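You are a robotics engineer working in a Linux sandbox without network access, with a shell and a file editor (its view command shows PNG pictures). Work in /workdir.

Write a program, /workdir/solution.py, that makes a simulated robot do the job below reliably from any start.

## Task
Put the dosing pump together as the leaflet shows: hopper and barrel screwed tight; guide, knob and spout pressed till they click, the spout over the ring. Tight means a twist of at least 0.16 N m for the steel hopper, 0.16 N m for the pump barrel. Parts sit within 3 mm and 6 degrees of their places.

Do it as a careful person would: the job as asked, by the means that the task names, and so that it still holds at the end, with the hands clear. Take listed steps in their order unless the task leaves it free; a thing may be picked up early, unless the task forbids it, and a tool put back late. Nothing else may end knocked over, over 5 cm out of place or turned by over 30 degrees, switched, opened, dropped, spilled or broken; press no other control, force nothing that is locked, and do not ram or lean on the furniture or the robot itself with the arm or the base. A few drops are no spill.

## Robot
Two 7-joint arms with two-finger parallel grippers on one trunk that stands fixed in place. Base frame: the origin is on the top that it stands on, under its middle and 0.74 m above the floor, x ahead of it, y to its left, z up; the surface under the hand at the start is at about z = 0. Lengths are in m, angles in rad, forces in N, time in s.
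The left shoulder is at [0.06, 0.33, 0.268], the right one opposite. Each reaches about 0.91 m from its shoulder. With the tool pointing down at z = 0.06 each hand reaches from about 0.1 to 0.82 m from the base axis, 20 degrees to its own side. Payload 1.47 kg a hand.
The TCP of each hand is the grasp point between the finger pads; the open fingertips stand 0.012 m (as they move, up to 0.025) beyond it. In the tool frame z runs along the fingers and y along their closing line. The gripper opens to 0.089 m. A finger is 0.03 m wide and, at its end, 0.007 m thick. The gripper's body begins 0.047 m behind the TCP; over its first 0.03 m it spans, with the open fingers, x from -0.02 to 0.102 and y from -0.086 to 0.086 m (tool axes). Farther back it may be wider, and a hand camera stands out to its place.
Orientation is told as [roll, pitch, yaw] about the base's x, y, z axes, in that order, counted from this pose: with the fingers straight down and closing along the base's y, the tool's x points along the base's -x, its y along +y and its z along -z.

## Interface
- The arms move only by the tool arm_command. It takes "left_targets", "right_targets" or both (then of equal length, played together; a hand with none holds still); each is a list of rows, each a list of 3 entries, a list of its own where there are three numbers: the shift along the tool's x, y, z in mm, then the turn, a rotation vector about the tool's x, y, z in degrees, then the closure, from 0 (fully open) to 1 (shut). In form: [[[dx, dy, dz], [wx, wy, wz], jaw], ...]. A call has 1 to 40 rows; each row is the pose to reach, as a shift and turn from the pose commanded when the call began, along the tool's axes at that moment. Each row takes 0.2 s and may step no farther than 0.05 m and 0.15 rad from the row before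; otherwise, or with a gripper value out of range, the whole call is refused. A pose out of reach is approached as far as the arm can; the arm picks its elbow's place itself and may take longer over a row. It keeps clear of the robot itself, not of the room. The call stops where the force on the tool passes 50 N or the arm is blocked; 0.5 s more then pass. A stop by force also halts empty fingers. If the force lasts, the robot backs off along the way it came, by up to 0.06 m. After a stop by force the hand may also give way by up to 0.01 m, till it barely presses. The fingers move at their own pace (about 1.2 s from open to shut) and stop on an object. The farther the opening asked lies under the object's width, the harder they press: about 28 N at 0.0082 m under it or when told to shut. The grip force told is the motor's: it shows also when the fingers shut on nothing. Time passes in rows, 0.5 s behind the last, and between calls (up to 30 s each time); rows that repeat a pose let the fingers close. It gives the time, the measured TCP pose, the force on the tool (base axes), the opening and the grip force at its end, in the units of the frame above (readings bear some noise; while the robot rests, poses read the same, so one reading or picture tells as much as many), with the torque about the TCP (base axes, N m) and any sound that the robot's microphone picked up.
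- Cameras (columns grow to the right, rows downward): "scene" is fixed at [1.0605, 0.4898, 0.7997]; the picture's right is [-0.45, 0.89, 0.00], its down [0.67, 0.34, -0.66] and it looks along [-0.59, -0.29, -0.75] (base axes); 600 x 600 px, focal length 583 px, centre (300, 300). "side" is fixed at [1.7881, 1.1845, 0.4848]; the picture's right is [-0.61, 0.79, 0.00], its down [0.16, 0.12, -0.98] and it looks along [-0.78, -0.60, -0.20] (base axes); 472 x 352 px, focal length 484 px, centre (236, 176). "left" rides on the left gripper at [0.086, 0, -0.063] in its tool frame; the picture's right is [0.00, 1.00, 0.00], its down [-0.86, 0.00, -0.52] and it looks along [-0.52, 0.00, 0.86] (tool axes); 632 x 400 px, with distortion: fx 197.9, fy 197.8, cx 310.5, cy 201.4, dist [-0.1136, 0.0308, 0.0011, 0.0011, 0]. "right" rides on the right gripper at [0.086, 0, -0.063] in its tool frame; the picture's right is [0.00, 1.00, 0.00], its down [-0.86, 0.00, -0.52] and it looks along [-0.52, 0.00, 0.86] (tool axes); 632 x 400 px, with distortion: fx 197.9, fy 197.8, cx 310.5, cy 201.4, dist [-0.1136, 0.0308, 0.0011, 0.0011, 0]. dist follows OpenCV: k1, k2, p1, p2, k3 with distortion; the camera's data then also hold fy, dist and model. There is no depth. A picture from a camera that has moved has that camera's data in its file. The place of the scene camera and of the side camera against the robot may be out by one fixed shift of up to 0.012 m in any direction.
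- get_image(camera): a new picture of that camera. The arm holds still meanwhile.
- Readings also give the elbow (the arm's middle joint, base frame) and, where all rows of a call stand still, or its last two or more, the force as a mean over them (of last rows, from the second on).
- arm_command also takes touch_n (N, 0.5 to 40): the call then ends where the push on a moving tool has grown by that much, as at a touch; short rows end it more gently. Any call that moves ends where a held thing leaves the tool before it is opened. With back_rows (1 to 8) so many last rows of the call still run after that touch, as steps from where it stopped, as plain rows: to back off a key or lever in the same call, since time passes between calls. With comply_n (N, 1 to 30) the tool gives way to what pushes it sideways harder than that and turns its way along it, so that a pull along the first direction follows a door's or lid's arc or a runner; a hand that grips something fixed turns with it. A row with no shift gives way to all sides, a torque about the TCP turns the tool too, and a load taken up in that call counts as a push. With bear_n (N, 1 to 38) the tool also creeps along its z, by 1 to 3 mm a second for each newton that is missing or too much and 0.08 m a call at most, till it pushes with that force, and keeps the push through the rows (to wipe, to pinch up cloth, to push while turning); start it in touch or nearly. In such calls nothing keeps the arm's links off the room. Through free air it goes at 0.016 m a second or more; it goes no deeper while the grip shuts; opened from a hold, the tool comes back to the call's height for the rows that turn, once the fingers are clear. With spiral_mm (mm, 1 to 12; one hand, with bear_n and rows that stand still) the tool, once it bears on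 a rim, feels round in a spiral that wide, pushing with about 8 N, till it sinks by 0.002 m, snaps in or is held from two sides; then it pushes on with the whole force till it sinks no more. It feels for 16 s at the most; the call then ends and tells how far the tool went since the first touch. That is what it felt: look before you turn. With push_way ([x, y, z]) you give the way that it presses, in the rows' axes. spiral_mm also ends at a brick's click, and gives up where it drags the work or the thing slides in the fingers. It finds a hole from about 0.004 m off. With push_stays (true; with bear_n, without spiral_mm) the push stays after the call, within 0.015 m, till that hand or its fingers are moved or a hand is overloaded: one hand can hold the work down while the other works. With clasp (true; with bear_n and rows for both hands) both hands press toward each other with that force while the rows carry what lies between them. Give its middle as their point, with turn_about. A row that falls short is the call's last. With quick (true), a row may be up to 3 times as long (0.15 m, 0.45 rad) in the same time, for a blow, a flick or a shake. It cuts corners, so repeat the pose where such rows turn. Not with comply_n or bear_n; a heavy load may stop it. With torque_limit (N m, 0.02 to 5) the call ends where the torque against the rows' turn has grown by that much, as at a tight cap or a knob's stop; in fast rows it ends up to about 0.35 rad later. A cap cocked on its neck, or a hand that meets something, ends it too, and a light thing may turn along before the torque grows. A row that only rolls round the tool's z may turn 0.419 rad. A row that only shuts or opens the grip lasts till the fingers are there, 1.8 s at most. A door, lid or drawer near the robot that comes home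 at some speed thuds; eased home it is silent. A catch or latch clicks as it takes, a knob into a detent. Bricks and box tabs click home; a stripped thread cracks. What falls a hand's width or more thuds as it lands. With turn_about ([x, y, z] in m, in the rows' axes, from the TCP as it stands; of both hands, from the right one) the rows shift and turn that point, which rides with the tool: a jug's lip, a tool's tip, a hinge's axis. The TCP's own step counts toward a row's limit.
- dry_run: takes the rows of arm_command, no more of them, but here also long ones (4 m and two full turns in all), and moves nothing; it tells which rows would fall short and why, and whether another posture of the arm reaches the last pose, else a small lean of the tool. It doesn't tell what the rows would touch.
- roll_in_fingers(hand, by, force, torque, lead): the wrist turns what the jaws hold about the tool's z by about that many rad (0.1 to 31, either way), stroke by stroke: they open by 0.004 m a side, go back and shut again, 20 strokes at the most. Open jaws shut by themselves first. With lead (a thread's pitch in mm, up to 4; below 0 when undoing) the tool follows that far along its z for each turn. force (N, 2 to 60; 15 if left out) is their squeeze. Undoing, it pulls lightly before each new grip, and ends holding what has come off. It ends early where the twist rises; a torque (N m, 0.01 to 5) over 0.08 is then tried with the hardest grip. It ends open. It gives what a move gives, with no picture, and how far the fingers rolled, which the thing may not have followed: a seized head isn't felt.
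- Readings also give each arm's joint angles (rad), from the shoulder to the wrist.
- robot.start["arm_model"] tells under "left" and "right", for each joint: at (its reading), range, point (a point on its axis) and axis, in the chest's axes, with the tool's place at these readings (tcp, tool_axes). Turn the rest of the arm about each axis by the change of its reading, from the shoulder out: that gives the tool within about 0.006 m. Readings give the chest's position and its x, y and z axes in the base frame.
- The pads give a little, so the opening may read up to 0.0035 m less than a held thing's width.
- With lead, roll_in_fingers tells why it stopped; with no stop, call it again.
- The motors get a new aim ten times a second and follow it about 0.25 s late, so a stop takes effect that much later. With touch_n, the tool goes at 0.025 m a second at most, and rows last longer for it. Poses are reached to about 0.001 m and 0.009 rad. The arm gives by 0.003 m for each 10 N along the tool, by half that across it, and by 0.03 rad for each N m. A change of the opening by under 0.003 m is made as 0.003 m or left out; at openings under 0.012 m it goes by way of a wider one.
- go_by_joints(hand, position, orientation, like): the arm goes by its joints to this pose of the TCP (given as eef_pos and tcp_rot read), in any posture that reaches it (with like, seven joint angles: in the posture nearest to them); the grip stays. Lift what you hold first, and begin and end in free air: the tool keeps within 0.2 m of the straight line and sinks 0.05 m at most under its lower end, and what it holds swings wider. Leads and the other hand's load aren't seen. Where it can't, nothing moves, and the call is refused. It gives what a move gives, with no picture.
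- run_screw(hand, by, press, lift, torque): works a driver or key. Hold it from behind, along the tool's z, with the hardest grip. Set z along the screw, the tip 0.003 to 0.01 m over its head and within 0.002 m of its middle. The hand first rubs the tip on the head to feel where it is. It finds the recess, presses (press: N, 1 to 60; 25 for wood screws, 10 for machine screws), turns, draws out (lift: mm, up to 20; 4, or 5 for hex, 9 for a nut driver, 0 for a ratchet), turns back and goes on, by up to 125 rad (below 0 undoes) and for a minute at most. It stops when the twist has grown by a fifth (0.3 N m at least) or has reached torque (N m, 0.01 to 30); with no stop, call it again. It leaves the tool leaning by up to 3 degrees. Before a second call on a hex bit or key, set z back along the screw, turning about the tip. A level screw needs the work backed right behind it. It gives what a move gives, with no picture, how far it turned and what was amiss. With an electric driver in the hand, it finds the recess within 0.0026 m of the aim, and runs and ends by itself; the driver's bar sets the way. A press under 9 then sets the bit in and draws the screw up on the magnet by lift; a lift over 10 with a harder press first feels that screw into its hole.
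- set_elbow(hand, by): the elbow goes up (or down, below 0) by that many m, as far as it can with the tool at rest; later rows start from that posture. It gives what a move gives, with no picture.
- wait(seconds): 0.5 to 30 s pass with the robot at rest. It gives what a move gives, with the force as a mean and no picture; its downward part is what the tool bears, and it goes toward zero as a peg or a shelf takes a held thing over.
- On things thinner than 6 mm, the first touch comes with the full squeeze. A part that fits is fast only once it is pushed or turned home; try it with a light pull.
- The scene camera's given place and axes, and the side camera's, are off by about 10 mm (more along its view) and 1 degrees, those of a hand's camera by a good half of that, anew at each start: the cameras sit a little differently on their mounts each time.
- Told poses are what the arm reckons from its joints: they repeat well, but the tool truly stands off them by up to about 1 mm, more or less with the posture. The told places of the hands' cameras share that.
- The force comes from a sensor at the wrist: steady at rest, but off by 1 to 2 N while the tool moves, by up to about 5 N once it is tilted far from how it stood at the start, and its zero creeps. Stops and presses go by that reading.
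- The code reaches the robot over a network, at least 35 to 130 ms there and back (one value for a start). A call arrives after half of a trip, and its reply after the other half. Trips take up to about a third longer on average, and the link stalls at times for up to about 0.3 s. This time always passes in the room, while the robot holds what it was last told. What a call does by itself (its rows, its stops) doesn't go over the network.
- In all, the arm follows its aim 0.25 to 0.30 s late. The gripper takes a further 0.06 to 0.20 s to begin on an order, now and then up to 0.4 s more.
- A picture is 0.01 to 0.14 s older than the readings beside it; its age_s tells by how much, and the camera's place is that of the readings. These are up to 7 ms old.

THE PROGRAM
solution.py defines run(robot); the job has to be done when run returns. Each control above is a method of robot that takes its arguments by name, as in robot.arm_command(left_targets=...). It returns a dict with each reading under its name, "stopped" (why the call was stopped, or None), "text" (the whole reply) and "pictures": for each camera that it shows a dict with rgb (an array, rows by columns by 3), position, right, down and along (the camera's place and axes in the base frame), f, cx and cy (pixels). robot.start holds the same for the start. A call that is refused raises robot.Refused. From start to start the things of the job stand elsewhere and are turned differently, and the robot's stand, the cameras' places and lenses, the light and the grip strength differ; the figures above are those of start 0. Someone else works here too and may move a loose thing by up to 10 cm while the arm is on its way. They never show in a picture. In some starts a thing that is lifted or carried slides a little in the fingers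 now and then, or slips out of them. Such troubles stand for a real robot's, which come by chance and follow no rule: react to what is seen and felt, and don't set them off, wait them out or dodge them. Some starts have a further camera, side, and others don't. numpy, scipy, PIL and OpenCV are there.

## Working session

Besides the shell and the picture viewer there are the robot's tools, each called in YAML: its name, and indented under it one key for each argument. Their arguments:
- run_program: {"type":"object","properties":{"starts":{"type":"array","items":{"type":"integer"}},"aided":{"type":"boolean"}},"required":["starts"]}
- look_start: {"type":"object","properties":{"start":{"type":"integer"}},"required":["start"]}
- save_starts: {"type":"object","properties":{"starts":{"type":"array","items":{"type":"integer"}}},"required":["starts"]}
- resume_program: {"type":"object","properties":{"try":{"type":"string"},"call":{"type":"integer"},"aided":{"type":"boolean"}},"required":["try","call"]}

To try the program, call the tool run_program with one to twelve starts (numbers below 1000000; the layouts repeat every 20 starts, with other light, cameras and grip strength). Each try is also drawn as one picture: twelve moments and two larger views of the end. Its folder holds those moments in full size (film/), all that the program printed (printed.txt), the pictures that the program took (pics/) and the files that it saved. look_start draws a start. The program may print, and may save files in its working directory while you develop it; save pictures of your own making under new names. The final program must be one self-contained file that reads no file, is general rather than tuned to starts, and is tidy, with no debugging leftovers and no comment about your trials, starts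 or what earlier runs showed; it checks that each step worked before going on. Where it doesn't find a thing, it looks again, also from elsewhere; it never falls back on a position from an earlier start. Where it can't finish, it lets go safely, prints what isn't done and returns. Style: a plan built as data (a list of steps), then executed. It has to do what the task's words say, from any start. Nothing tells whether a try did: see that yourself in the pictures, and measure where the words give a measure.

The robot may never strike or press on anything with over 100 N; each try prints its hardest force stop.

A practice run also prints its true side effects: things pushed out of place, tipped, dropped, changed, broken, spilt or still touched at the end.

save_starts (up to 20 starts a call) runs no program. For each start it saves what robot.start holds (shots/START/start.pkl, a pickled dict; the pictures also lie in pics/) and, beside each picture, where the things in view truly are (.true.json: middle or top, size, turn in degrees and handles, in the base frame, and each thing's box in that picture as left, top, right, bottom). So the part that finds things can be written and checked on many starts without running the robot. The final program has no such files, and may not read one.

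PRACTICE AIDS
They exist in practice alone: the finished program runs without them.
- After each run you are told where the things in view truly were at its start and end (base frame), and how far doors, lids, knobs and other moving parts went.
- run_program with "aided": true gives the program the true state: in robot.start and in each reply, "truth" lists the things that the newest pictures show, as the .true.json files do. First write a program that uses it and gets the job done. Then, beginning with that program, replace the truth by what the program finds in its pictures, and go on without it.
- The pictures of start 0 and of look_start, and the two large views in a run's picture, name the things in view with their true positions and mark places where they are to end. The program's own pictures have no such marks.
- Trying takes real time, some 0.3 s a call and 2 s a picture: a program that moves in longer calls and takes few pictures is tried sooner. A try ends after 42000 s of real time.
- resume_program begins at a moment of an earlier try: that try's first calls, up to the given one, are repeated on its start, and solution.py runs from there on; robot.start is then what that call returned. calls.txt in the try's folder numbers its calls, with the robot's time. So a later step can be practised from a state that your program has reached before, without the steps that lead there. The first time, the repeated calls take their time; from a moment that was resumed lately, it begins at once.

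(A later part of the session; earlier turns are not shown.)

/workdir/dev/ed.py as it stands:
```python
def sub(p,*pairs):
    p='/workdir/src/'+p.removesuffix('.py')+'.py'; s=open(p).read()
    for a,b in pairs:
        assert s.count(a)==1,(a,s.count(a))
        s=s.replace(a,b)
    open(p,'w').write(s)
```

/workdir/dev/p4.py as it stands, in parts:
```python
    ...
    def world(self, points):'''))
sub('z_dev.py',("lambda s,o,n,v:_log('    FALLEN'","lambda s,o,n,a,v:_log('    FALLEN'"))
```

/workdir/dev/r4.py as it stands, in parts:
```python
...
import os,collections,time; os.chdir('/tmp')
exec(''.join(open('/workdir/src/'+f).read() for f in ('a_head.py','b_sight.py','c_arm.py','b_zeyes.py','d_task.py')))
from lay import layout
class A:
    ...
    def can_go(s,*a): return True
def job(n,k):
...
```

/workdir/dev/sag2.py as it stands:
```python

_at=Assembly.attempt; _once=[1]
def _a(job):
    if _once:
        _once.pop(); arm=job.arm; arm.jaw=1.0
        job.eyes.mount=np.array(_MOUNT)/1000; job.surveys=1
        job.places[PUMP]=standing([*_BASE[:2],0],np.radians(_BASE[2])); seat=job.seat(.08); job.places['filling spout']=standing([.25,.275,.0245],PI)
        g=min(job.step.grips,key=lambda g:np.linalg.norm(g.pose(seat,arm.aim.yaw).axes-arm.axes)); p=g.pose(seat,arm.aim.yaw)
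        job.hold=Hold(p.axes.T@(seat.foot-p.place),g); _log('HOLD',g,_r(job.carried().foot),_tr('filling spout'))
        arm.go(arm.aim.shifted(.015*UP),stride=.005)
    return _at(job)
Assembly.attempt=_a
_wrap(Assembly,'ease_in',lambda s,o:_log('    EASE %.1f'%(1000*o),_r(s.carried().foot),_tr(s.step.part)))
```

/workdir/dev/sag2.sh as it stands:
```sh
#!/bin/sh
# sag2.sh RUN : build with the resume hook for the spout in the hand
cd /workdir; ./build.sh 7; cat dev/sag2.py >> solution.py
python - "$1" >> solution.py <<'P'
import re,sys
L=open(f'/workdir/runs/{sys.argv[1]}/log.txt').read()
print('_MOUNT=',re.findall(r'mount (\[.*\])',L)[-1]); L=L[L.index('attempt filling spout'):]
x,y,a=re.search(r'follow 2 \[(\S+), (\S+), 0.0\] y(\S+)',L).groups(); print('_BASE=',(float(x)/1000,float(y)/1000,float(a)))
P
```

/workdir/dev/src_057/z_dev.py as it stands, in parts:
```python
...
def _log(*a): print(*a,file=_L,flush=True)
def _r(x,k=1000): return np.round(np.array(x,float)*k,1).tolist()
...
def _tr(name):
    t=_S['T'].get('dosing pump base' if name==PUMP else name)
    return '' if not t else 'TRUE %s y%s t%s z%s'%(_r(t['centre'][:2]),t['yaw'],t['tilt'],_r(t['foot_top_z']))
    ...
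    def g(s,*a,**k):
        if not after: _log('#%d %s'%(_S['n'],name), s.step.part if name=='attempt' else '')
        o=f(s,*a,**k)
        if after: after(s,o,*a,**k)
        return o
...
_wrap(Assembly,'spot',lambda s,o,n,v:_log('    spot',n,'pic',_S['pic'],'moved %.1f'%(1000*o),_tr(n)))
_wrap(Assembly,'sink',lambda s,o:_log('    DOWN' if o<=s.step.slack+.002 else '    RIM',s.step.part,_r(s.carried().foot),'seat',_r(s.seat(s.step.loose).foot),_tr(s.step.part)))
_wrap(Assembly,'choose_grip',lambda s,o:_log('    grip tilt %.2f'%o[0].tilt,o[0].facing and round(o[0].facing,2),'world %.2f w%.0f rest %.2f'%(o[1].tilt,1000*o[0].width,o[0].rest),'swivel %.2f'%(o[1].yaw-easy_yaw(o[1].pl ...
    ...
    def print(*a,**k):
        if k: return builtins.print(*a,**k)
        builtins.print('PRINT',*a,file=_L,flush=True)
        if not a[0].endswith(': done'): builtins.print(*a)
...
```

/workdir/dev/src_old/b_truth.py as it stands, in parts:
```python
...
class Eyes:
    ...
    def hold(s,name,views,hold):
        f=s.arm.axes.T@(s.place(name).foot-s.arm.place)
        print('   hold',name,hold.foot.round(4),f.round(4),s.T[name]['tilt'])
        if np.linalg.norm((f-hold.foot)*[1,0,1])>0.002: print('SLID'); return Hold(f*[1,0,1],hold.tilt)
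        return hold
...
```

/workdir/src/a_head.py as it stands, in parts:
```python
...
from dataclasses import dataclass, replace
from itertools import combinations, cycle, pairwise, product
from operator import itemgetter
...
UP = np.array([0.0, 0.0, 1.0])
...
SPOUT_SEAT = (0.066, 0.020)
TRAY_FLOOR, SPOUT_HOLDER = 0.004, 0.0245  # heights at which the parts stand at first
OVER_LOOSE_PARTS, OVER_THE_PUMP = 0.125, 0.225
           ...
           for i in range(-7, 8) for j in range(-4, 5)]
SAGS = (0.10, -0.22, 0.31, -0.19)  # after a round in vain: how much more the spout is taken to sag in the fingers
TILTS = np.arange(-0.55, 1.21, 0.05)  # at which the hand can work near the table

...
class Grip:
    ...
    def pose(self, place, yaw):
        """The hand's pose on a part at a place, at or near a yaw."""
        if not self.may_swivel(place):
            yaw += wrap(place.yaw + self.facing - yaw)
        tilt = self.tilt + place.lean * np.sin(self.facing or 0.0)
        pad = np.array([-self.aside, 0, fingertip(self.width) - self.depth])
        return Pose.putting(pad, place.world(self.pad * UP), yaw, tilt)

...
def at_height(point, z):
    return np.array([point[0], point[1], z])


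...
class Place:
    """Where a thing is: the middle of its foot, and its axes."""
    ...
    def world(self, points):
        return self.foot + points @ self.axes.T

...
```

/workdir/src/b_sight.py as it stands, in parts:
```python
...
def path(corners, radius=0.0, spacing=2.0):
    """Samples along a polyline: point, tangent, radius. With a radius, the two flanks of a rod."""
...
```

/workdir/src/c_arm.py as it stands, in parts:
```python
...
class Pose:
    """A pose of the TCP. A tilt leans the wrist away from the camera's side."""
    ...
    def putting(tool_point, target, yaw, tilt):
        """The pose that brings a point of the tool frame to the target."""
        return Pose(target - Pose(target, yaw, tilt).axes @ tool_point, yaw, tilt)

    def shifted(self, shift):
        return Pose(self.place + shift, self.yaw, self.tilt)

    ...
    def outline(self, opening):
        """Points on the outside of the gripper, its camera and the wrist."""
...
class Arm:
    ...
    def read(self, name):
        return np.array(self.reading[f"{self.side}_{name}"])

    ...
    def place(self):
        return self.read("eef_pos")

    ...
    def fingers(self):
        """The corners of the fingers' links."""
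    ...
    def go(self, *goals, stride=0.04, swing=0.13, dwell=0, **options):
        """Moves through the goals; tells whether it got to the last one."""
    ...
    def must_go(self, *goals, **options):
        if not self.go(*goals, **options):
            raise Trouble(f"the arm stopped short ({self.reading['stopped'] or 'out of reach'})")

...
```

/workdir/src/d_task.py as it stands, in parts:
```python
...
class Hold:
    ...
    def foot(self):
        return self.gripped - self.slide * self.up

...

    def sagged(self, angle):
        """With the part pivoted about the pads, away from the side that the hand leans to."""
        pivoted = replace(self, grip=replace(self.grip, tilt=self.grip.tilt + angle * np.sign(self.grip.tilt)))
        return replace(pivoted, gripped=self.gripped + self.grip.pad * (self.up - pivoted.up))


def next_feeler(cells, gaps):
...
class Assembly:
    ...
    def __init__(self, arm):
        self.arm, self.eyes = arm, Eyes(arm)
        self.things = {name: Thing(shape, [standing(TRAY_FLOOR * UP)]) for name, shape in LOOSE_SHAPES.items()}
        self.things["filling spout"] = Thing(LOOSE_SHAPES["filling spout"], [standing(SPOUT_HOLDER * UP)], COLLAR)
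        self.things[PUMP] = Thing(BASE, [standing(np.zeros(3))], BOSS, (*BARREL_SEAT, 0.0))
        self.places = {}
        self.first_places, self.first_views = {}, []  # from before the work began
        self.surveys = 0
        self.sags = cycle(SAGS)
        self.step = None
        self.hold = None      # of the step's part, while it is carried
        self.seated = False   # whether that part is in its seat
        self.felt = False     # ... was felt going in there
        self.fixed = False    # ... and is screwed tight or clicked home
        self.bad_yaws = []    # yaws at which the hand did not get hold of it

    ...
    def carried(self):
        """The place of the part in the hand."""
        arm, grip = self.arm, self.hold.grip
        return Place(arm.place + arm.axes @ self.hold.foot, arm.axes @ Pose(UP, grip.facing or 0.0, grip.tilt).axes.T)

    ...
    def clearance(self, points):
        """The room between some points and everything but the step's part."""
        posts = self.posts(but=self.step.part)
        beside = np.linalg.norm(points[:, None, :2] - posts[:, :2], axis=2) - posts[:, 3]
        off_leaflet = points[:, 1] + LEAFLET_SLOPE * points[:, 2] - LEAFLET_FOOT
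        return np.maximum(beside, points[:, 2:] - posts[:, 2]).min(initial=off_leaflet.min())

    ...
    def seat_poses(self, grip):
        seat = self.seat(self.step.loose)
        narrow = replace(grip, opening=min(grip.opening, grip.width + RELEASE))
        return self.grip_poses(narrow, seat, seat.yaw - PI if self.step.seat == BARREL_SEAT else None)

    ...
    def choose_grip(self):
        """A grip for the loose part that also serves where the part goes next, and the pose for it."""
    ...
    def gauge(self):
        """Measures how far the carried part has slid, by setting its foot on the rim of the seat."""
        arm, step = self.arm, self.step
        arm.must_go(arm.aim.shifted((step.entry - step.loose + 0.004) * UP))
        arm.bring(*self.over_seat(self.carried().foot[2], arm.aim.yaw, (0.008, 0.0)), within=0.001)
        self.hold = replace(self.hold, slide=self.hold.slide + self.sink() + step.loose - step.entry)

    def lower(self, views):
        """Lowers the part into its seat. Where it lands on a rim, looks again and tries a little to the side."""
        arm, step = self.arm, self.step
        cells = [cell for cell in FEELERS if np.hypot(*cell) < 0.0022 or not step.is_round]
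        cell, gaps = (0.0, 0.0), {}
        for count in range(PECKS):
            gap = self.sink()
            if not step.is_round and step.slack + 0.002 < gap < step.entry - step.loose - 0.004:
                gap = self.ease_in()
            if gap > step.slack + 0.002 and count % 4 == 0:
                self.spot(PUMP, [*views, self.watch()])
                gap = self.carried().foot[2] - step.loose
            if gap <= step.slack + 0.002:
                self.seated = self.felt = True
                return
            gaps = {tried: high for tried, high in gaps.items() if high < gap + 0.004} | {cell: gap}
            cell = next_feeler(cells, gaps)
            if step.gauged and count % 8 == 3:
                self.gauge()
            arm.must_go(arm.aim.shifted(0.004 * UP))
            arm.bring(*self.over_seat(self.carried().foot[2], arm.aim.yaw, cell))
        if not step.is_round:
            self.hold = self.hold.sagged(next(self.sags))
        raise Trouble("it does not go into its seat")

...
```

View /workdir/runs/060_start96/film.png

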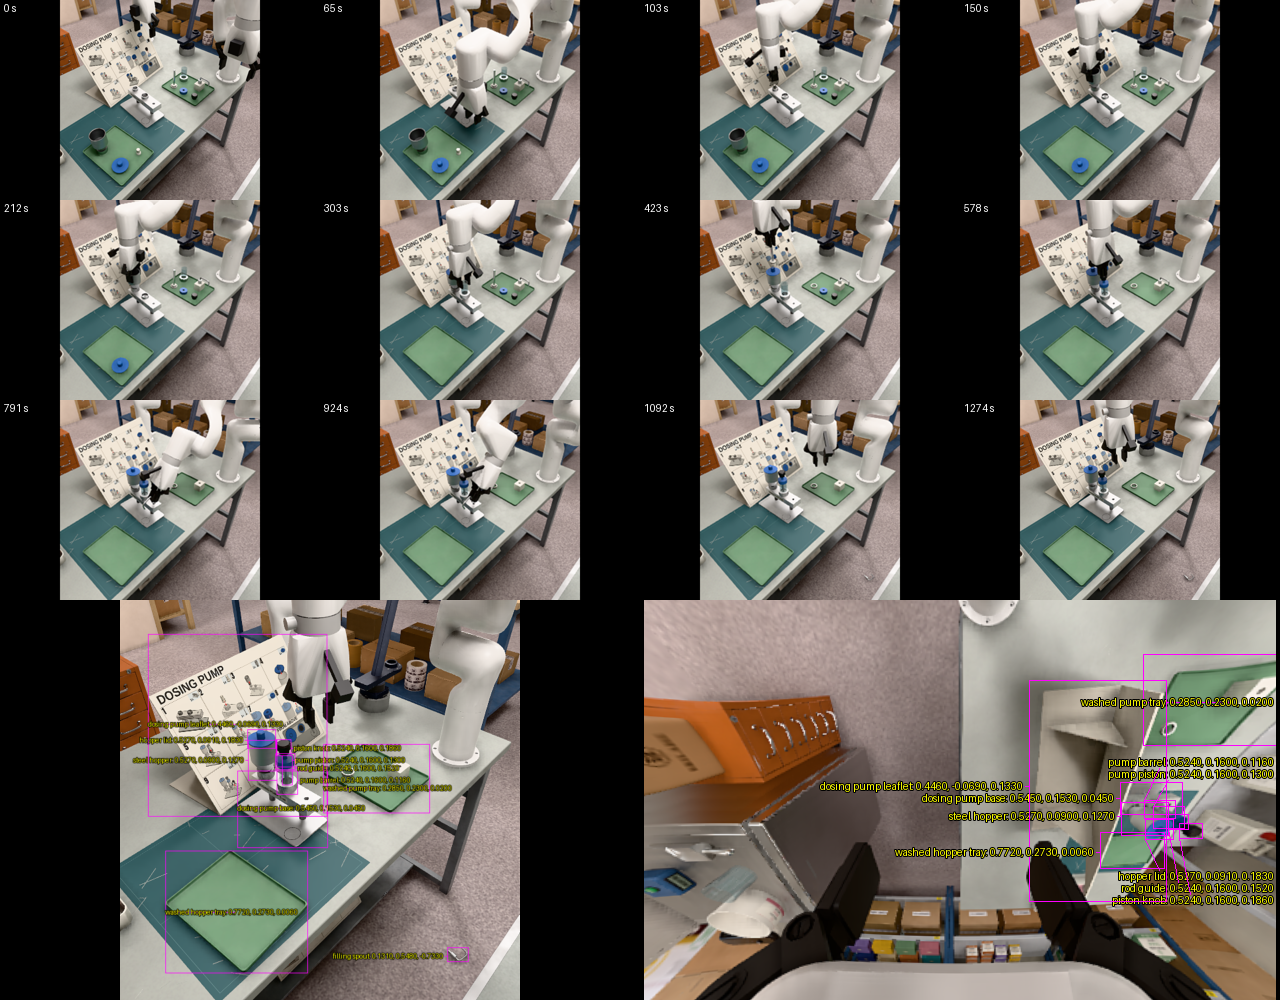

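```bash
cd /workdir; python - <<'E'
import sys; sys.path.insert(0,'dev')
from ed import sub
sub('a_head.py',
("""SAGS = (0.10, -0.22, 0.31, -0.19)  # after a round in vain: how much more the spout is taken to sag in the fingers
""",""),
("combinations, cycle, pairwise","combinations, pairwise"),
("""TRAY_FLOOR, SPOUT""","""NOZZLE_REST = np.array([0.0, 0.065, -0.021])  # from the spout's entry to where its nozzle stands on the pump
TRAY_FLOOR, SPOUT"""))
sub('d_task.py',
("""
    def sagged(self, angle):
        \"\"\"With the part pivoted about the pads, away from the side that the hand leans to.\"\"\"
        pivoted = replace(self, grip=replace(self.grip, tilt=self.grip.tilt + angle * np.sign(self.grip.tilt)))
        return replace(pivoted, gripped=self.gripped + self.grip.pad * (self.up - pivoted.up))
""",""),
("""        self.sags = cycle(SAGS)
""",""),
("""        if not step.is_round:
            self.hold = self.hold.sagged(next(self.sags))
""",""),
("""            if step.gauged and count % 8 == 3:
                self.gauge()
""","""            if count in (3, 11) and step.gauged:
                self.gauge()
            if count in (3, 11) and not step.is_round:
                self.swing_upright()
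                cell, gaps = (0.0, 0.0), {}
"""),
("""    def lower(self, views):
""","""    def swing_upright(self):
        \"\"\"Stands the spout's nozzle on the pump, which swings the spout back if it has sagged in the fingers.\"\"\"
        arm, grip, seat = self.arm, self.hold.grip, self.seat(self.step.entry)
        high = replace(arm.aim, place=arm.aim.place + (seat.foot[2] + 0.01 - self.carried().foot[2]) * UP)
        low = Pose.putting(self.hold.foot, seat.world(NOZZLE_REST), grip.pose(seat, high.yaw).yaw, grip.tilt)
        over = replace(low, place=at_height(low.place, high.place[2]))
        arm.must_go(high)
        if self.clearance(low.outline(grip.width)) > 0 and arm.can_go(over, low):
            arm.must_go(over)
            arm.go(low, stride=0.003, dwell=1, touch_n=10)
            arm.must_go(over, high)

    def lower(self, views):
"""))
sub('z_dev.py',
("_r(s.seat(s.step.loose).foot),_tr(s.step.part)))","_r(s.seat(s.step.loose).foot),_tr(s.step.part),'' if s.step.is_round else np.round(s.arm.read('joint angles')[[2,4,5]],2).tolist()))\n_wrap(Assembly,'ease_in',lambda s,o:_log('    EASE %.1f'%(1000*o),_r(s.carried().foot),_tr(s.step.part)))\n_wrap(Assembly,'swing_upright',lambda s,o:_log('    SWUNG',_tr(s.step.part)))"))
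E
sed -i '/ease_in/d' dev/sag2.py
cat > /tmp/r7.py <<'E'
import sys; sys.path.insert(0,'/workdir/dev'); sys.dont_write_bytecode=True
from r4 import *
for n in range(20):
    if n==9: continue
    j=job(n,7); g,_=j.choose_grip(); p=j.seat_poses(g)[0][1]; seat=j.seat(.078)
    low=g.pose(Place(seat.world(NOZZLE_REST),seat.axes),p.yaw)
    print(n,'t%.2f'%g.tilt,'leeway %.0f -> %.0f/%.0f'%(1000*p.leeway,1000*low.leeway,1000*low.shifted(.031*UP).leeway),'room %.0f'%(1000*j.clearance(low.outline(g.width))),end=' | ')
E
python /tmp/r7.py; dev/sag2.sh 059_start96; grep -n "RIM filling" -B1 runs/059_start96/log.txt | grep -o "#[0-9]* t[0-9]*" | sed -n '1,32p' | tr '\n' ' '
```

```text
0 t0.54 leeway 191 -> 200/195 room 13 | 1 t-0.54 leeway 90 -> 27/22 room 13 | 2 t0.54 leeway 60 -> 48/55 room 13 | 3 t0.54 leeway 125 -> 64/68 room 13 | 4 t0.54 leeway 57 -> 8/13 room 13 | 5 t-0.46 leeway 123 -> 60/55 room 16 | 6 t-0.46 leeway 52 -> -10/-15 room 19 | 7 t0.54 leeway 105 -> 58/62 room 13 | 8 t-0.62 leeway 237 -> 241/237 room 23 | 10 t0.46 leeway 156 -> 105/111 room 5 | 11 t-0.46 leeway 25 -> -25/-30 room 19 | 12 t-0.54 leeway 79 -> 34/29 room 20 | 13 t-0.46 leeway 102 -> 78/73 room 19 | 14 t-0.46 leeway 66 -> 19/14 room 19 | 15 t0.54 leeway 151 -> 110/116 room 13 | 16 t0.54 leeway 129 -> 63/67 room 13 | 17 t0.54 leeway 97 -> 32/36 room 13 | 18 t0.54 leeway 45 -> -19/-14 room 13 | 19 t0.54 leeway 150 -> 92/96 room 13 | #347 t613 #352 t620 #356 t625 #360 t631 #363 t635 #371 t644 #374 t648 #381 t656 #386 t662 #391 t669 #398 t678 #403 t684 #408 t691 #413 t697 #420 t704 #423 t710 #426 t713 #434 t724 #437 t727 #442 t733 #446 t738 #450 t744 #456 t752 #459 t755 #464 t761 #471 t770 #476 t776 #479 t780 #482 t784 #487 t791 #494 t799 #500 t807 
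```

resume_program:
  try: "059_start96"
  call: 347
  aided: true

```text
start 96: the program ran to its end; ended at 683 s after 51 calls; force stops 0; side effects: none; picture: runs/061_start96/film.png
truly, at the start (base frame, m): dosing pump base middle [0.556, 0.172, 0.045], turned 86.0 degrees; inlet valve middle [0.722, 0.334, 0.018], turned -175.0 degrees; pump piston middle [0.325, 0.17, 0.056], turned 180.0 degrees; hopper lid middle [0.803, 0.325, 0.018], turned -175.0 degrees; steel hopper middle [0.806, 0.22, 0.053], turned -175.0 degrees; pump barrel middle [0.245, 0.17, 0.042], turned 180.0 degrees; rod guide middle [0.327, 0.235, 0.012], turned 180.0 degrees; piston knob middle [0.327, 0.302, 0.016], turned 180.0 degrees; filling spout middle [0.25, 0.298, 0.052], turned 180.0 degrees; dosing pump leaflet middle [0.446, -0.068, 0.133], turned -173.0 degrees; washed pump tray middle [0.285, 0.23, 0.02], turned 180.0 degrees
truly, at the end (base frame, m): dosing pump base middle [0.555, 0.172, 0.045], turned 86.0 degrees; pump piston middle [0.536, 0.181, 0.13], turned -62.0 degrees; hopper lid middle [0.53, 0.111, 0.183], turned 161.0 degrees; steel hopper middle [0.531, 0.111, 0.127], turned 176.0 degrees; pump barrel middle [0.536, 0.181, 0.116], turned -42.0 degrees; rod guide middle [0.536, 0.181, 0.152], turned -45.0 degrees; piston knob middle [0.536, 0.181, 0.186], turned -88.0 degrees; filling spout middle [0.563, 0.237, 0.091], turned 86.0 degrees; washed pump tray middle [0.285, 0.23, 0.02], turned -180.0 degrees; dosing pump leaflet middle [0.446, -0.068, 0.133], turned -173.0 degrees; washed hopper tray middle [0.772, 0.273, 0.006], turned -175.0 degrees
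```

```bash
cd /workdir && cat runs/061_start96/log.txt | head -120 && wc -l src/*.py
```

```text
HOLD Grip(width=0.019, opening=0.04, pad=np.float64(0.02688376789149047), depth=0.003, tilt=0.54, facing=1.4207963267948966, aside=0.0, rest=0.0) [540.5, 237.8, 76.4] TRUE [564.0, 237.0] y88.0 t6 z[72.0, 133.0]
#3 attempt filling spout
#3 carry 
     follow 1 [554.8, 171.1, 0.0] y85.6 share 0.59
    spot pump base pic 1 moved 0.4 TRUE [555.0, 172.0] y86.0 t0 z[0.0, 90.0]
     follow 1 [554.4, 170.9, 0.0] y85.8 share 0.54
     follow 2 [554.6, 171.1, 0.0] y85.7 share 0.56
    spot pump base pic 2 moved 0.4 TRUE [555.0, 172.0] y86.0 t0 z[0.0, 90.0]
#12 lower 
   #13 t631 touch_=3 p [528.5, 239.9, 122.6] rot [-0.0, 0.54, 2.92] F [-0.1, -0.4, 0.8] Tz -0.02 w18.9 foot [539.5, 237.6, 76.8] w 17 (left hand): the force on the to 
    RIM filling spout [539.5, 237.6, 76.8] seat [539.5, 238.4, 65.0] TRUE [563.0, 237.0] y88.0 t7 z[71.0, 133.0] [-1.96, -0.02, -0.04]
     follow 1 [554.7, 171.1, 0.0] y85.8 share 0.59
     follow 3 [554.6, 171.1, 0.0] y85.7 share 0.57
    spot pump base pic 3 moved 0.1 TRUE [555.0, 172.0] y86.0 t0 z[0.0, 90.0]
   #21 t641 touch_=3 p [530.0, 240.5, 122.0] rot [0.0, 0.55, 2.92] F [-0.6, 0.2, 0.9] Tz -0.03 w18.9 foot [541.3, 237.9, 76.3] w 9 (left hand): the force on the too 
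    RIM filling spout [541.3, 237.9, 76.3] seat [539.6, 238.4, 65.0] TRUE [564.0, 238.0] y88.0 t7 z[71.0, 133.0] [-2.05, -0.01, -0.05]
   #26 t649 touch_=3 p [531.2, 240.9, 117.2] rot [0.0, 0.54, 2.92] F [0.9, 0.0, -1.4] Tz -0.02 w18.9 foot [542.3, 238.2, 71.5] w 15 (left hand): the force on the to 
    RIM filling spout [542.3, 238.2, 71.5] seat [539.6, 238.4, 65.0] TRUE [565.0, 238.0] y87.0 t7 z[66.0, 128.0] [-2.31, -0.13, -0.07]
   #27 t651 bear_n=8 comply=2 p [530.9, 241.4, 113.8] rot [0.0, 0.55, 2.92] F [-6.7, 1.9, 12.6] Tz 0.00 w18.9 foot [542.4, 238.8, 68.2]  
   #28 t652 touch_=2 p [530.9, 241.4, 113.8] rot [0.0, 0.55, 2.92] F [1.7, -1.3, -1.2] Tz 0.00 w18.9 foot [542.2, 238.7, 68.1] w 2 (left hand): the force on the too 
    EASE 3.1 [542.2, 238.7, 68.1] TRUE [565.0, 238.0] y88.0 t6 z[63.0, 125.0]
#30 press 
#30 inspect 
     follow 1 [555.0, 171.0, 0.0] y85.6 share 0.60
    spot pump base pic 4 moved 0.5 TRUE [555.0, 172.0] y86.0 t0 z[0.0, 90.0]
     swing 6.8 share 0.43 TRUE [564.0, 240.0] y92.0 t2 z[63.0, 120.0]
   #43 t672 touch_=4 p [527.2, 239.5, 126.5] rot [-0.01, 0.58, 3.06] F [1.2, 0.0, 0.5] Tz -0.02 w6.4  w 3 (left hand): the force on the too 
   #44 t674 bear_n=10 comply=2 p [525.6, 239.7, 124.2] rot [-0.0, 0.6, 3.06] F [-0.2, 0.1, 10.8] Tz 0.02 w6.4   ['heard: snap']
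   #45 t675 touch_=2 p [525.6, 239.8, 123.6] rot [-0.0, 0.6, 3.07] F [-0.9, 0.3, 0.4] Tz 0.04 w6.4  w 2 (left hand): the force on the too 
#48 inspect 
     follow 1 [554.7, 170.9, 0.0] y85.7 share 0.58
    spot pump base pic 5 moved 0.3 TRUE [555.0, 172.0] y86.0 t0 z[0.0, 90.0]
     swing 1.0 share 0.50 TRUE [563.0, 237.0] y86.0 t0 z[64.0, 118.0]
PRINT filling spout: done
#50 withdraw 
end calls 51 t 682.6 cpu 5
  192 src/a_head.py
  413 src/b_sight.py
   91 src/b_zeyes.py
  236 src/c_arm.py
  647 src/d_task.py
   80 src/z_dev.py
 1659 total
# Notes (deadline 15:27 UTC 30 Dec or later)
Leaflet: valve into end boss (as it stands), hopper screwed over it, lid, barrel on middle boss, piston, guide, knob, spout (over ring). Same in all layouts.
Start 9 can't be simulated. shots/N has starts 0..19. Only the left arm is needed; park right arm first (up z .45, then [.33,-.40,.45]).
Layout: pump tray ~(.235-.30,.22) yaw~180, base (.45-.56,.17-.285) any yaw, hopper tray (.68-.80,.23-.27), leaflet y<0.07 height .265
Arm posture drifts in null space with arm_command (joint 1 end) -> use go_by_joints(like=)
Left q7 = yaw - azimuth + pi (limit 3.054) -> keep yaw-azimuth in (-6.19,-0.09), middle -pi = camera on the outer side. Vertical-tool reach 0.72 from shoulder (.06,.33): lid & hopper need a tilted grasp.
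Vertical tool needs r>=~0.22 from shoulder (q4 limit) -> spout (r .14-.19) needs tilt. Gripper = xArm G1: finger pivot y = w/2+.026 (+.012 radius), .049..037 behind TCP; tips .012(open)..025(shut) beyond TCP.
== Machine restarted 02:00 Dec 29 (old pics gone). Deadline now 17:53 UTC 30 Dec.
Run 025 (experiment): deeper off-axis tube grip jammed the spout in its holder, lifted and spilled the tray (start 18). Run 026: collar grip lifts cleanly; each slide (1 per ~25 s in slide starts) = tilt +3deg, yaw +-4deg. -> carry by collar, let go, press by tube (self-aligns).
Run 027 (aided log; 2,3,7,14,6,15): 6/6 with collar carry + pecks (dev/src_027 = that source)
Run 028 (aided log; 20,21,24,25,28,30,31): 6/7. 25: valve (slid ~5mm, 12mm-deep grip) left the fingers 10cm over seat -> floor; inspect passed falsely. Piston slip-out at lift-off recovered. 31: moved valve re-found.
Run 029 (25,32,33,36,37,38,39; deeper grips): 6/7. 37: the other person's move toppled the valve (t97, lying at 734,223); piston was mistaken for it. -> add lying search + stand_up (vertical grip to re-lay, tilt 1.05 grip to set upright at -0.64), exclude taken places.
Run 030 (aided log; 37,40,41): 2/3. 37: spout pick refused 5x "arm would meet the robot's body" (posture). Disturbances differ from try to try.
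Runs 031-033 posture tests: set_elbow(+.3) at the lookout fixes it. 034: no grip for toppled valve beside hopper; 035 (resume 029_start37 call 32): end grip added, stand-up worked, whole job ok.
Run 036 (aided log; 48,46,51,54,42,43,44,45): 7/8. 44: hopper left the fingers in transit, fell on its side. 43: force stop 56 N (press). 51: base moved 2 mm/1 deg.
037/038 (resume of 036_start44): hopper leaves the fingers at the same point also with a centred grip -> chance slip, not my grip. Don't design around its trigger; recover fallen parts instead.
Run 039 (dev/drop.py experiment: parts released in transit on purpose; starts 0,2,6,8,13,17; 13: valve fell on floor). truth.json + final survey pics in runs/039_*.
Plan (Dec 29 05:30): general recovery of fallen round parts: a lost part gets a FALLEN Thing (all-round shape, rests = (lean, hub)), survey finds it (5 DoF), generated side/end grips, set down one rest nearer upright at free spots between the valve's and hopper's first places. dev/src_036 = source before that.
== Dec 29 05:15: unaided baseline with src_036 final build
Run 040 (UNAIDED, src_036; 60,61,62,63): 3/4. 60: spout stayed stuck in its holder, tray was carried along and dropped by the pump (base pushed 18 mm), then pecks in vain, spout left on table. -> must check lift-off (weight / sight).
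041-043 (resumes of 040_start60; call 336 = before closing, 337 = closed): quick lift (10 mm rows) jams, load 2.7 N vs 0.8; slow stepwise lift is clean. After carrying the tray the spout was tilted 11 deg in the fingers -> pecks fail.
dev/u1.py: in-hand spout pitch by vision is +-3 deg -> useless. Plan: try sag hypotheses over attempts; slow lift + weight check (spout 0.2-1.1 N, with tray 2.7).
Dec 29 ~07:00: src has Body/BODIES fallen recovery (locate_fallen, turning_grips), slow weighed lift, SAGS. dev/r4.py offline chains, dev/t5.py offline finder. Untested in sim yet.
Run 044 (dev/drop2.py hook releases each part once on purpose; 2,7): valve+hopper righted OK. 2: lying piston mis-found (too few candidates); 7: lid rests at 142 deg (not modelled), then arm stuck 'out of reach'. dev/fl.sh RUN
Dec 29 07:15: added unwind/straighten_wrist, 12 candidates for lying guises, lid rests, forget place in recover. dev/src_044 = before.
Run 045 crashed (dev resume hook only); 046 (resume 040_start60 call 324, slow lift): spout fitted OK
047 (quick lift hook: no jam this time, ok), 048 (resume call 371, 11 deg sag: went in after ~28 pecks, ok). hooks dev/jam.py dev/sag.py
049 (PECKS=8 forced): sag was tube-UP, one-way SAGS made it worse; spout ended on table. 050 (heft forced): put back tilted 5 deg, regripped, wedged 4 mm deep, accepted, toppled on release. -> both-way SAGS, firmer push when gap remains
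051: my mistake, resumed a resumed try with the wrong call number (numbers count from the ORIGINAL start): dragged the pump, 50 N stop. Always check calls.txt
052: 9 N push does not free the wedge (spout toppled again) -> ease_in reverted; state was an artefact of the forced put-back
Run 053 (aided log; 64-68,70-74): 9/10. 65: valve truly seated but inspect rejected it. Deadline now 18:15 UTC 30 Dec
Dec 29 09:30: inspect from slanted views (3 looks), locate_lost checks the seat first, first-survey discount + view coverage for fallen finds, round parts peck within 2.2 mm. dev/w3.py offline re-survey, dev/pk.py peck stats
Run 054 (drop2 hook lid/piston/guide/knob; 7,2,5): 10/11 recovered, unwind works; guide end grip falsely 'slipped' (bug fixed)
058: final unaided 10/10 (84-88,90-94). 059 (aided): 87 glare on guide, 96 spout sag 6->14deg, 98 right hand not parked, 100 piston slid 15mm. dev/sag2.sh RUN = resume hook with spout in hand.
```

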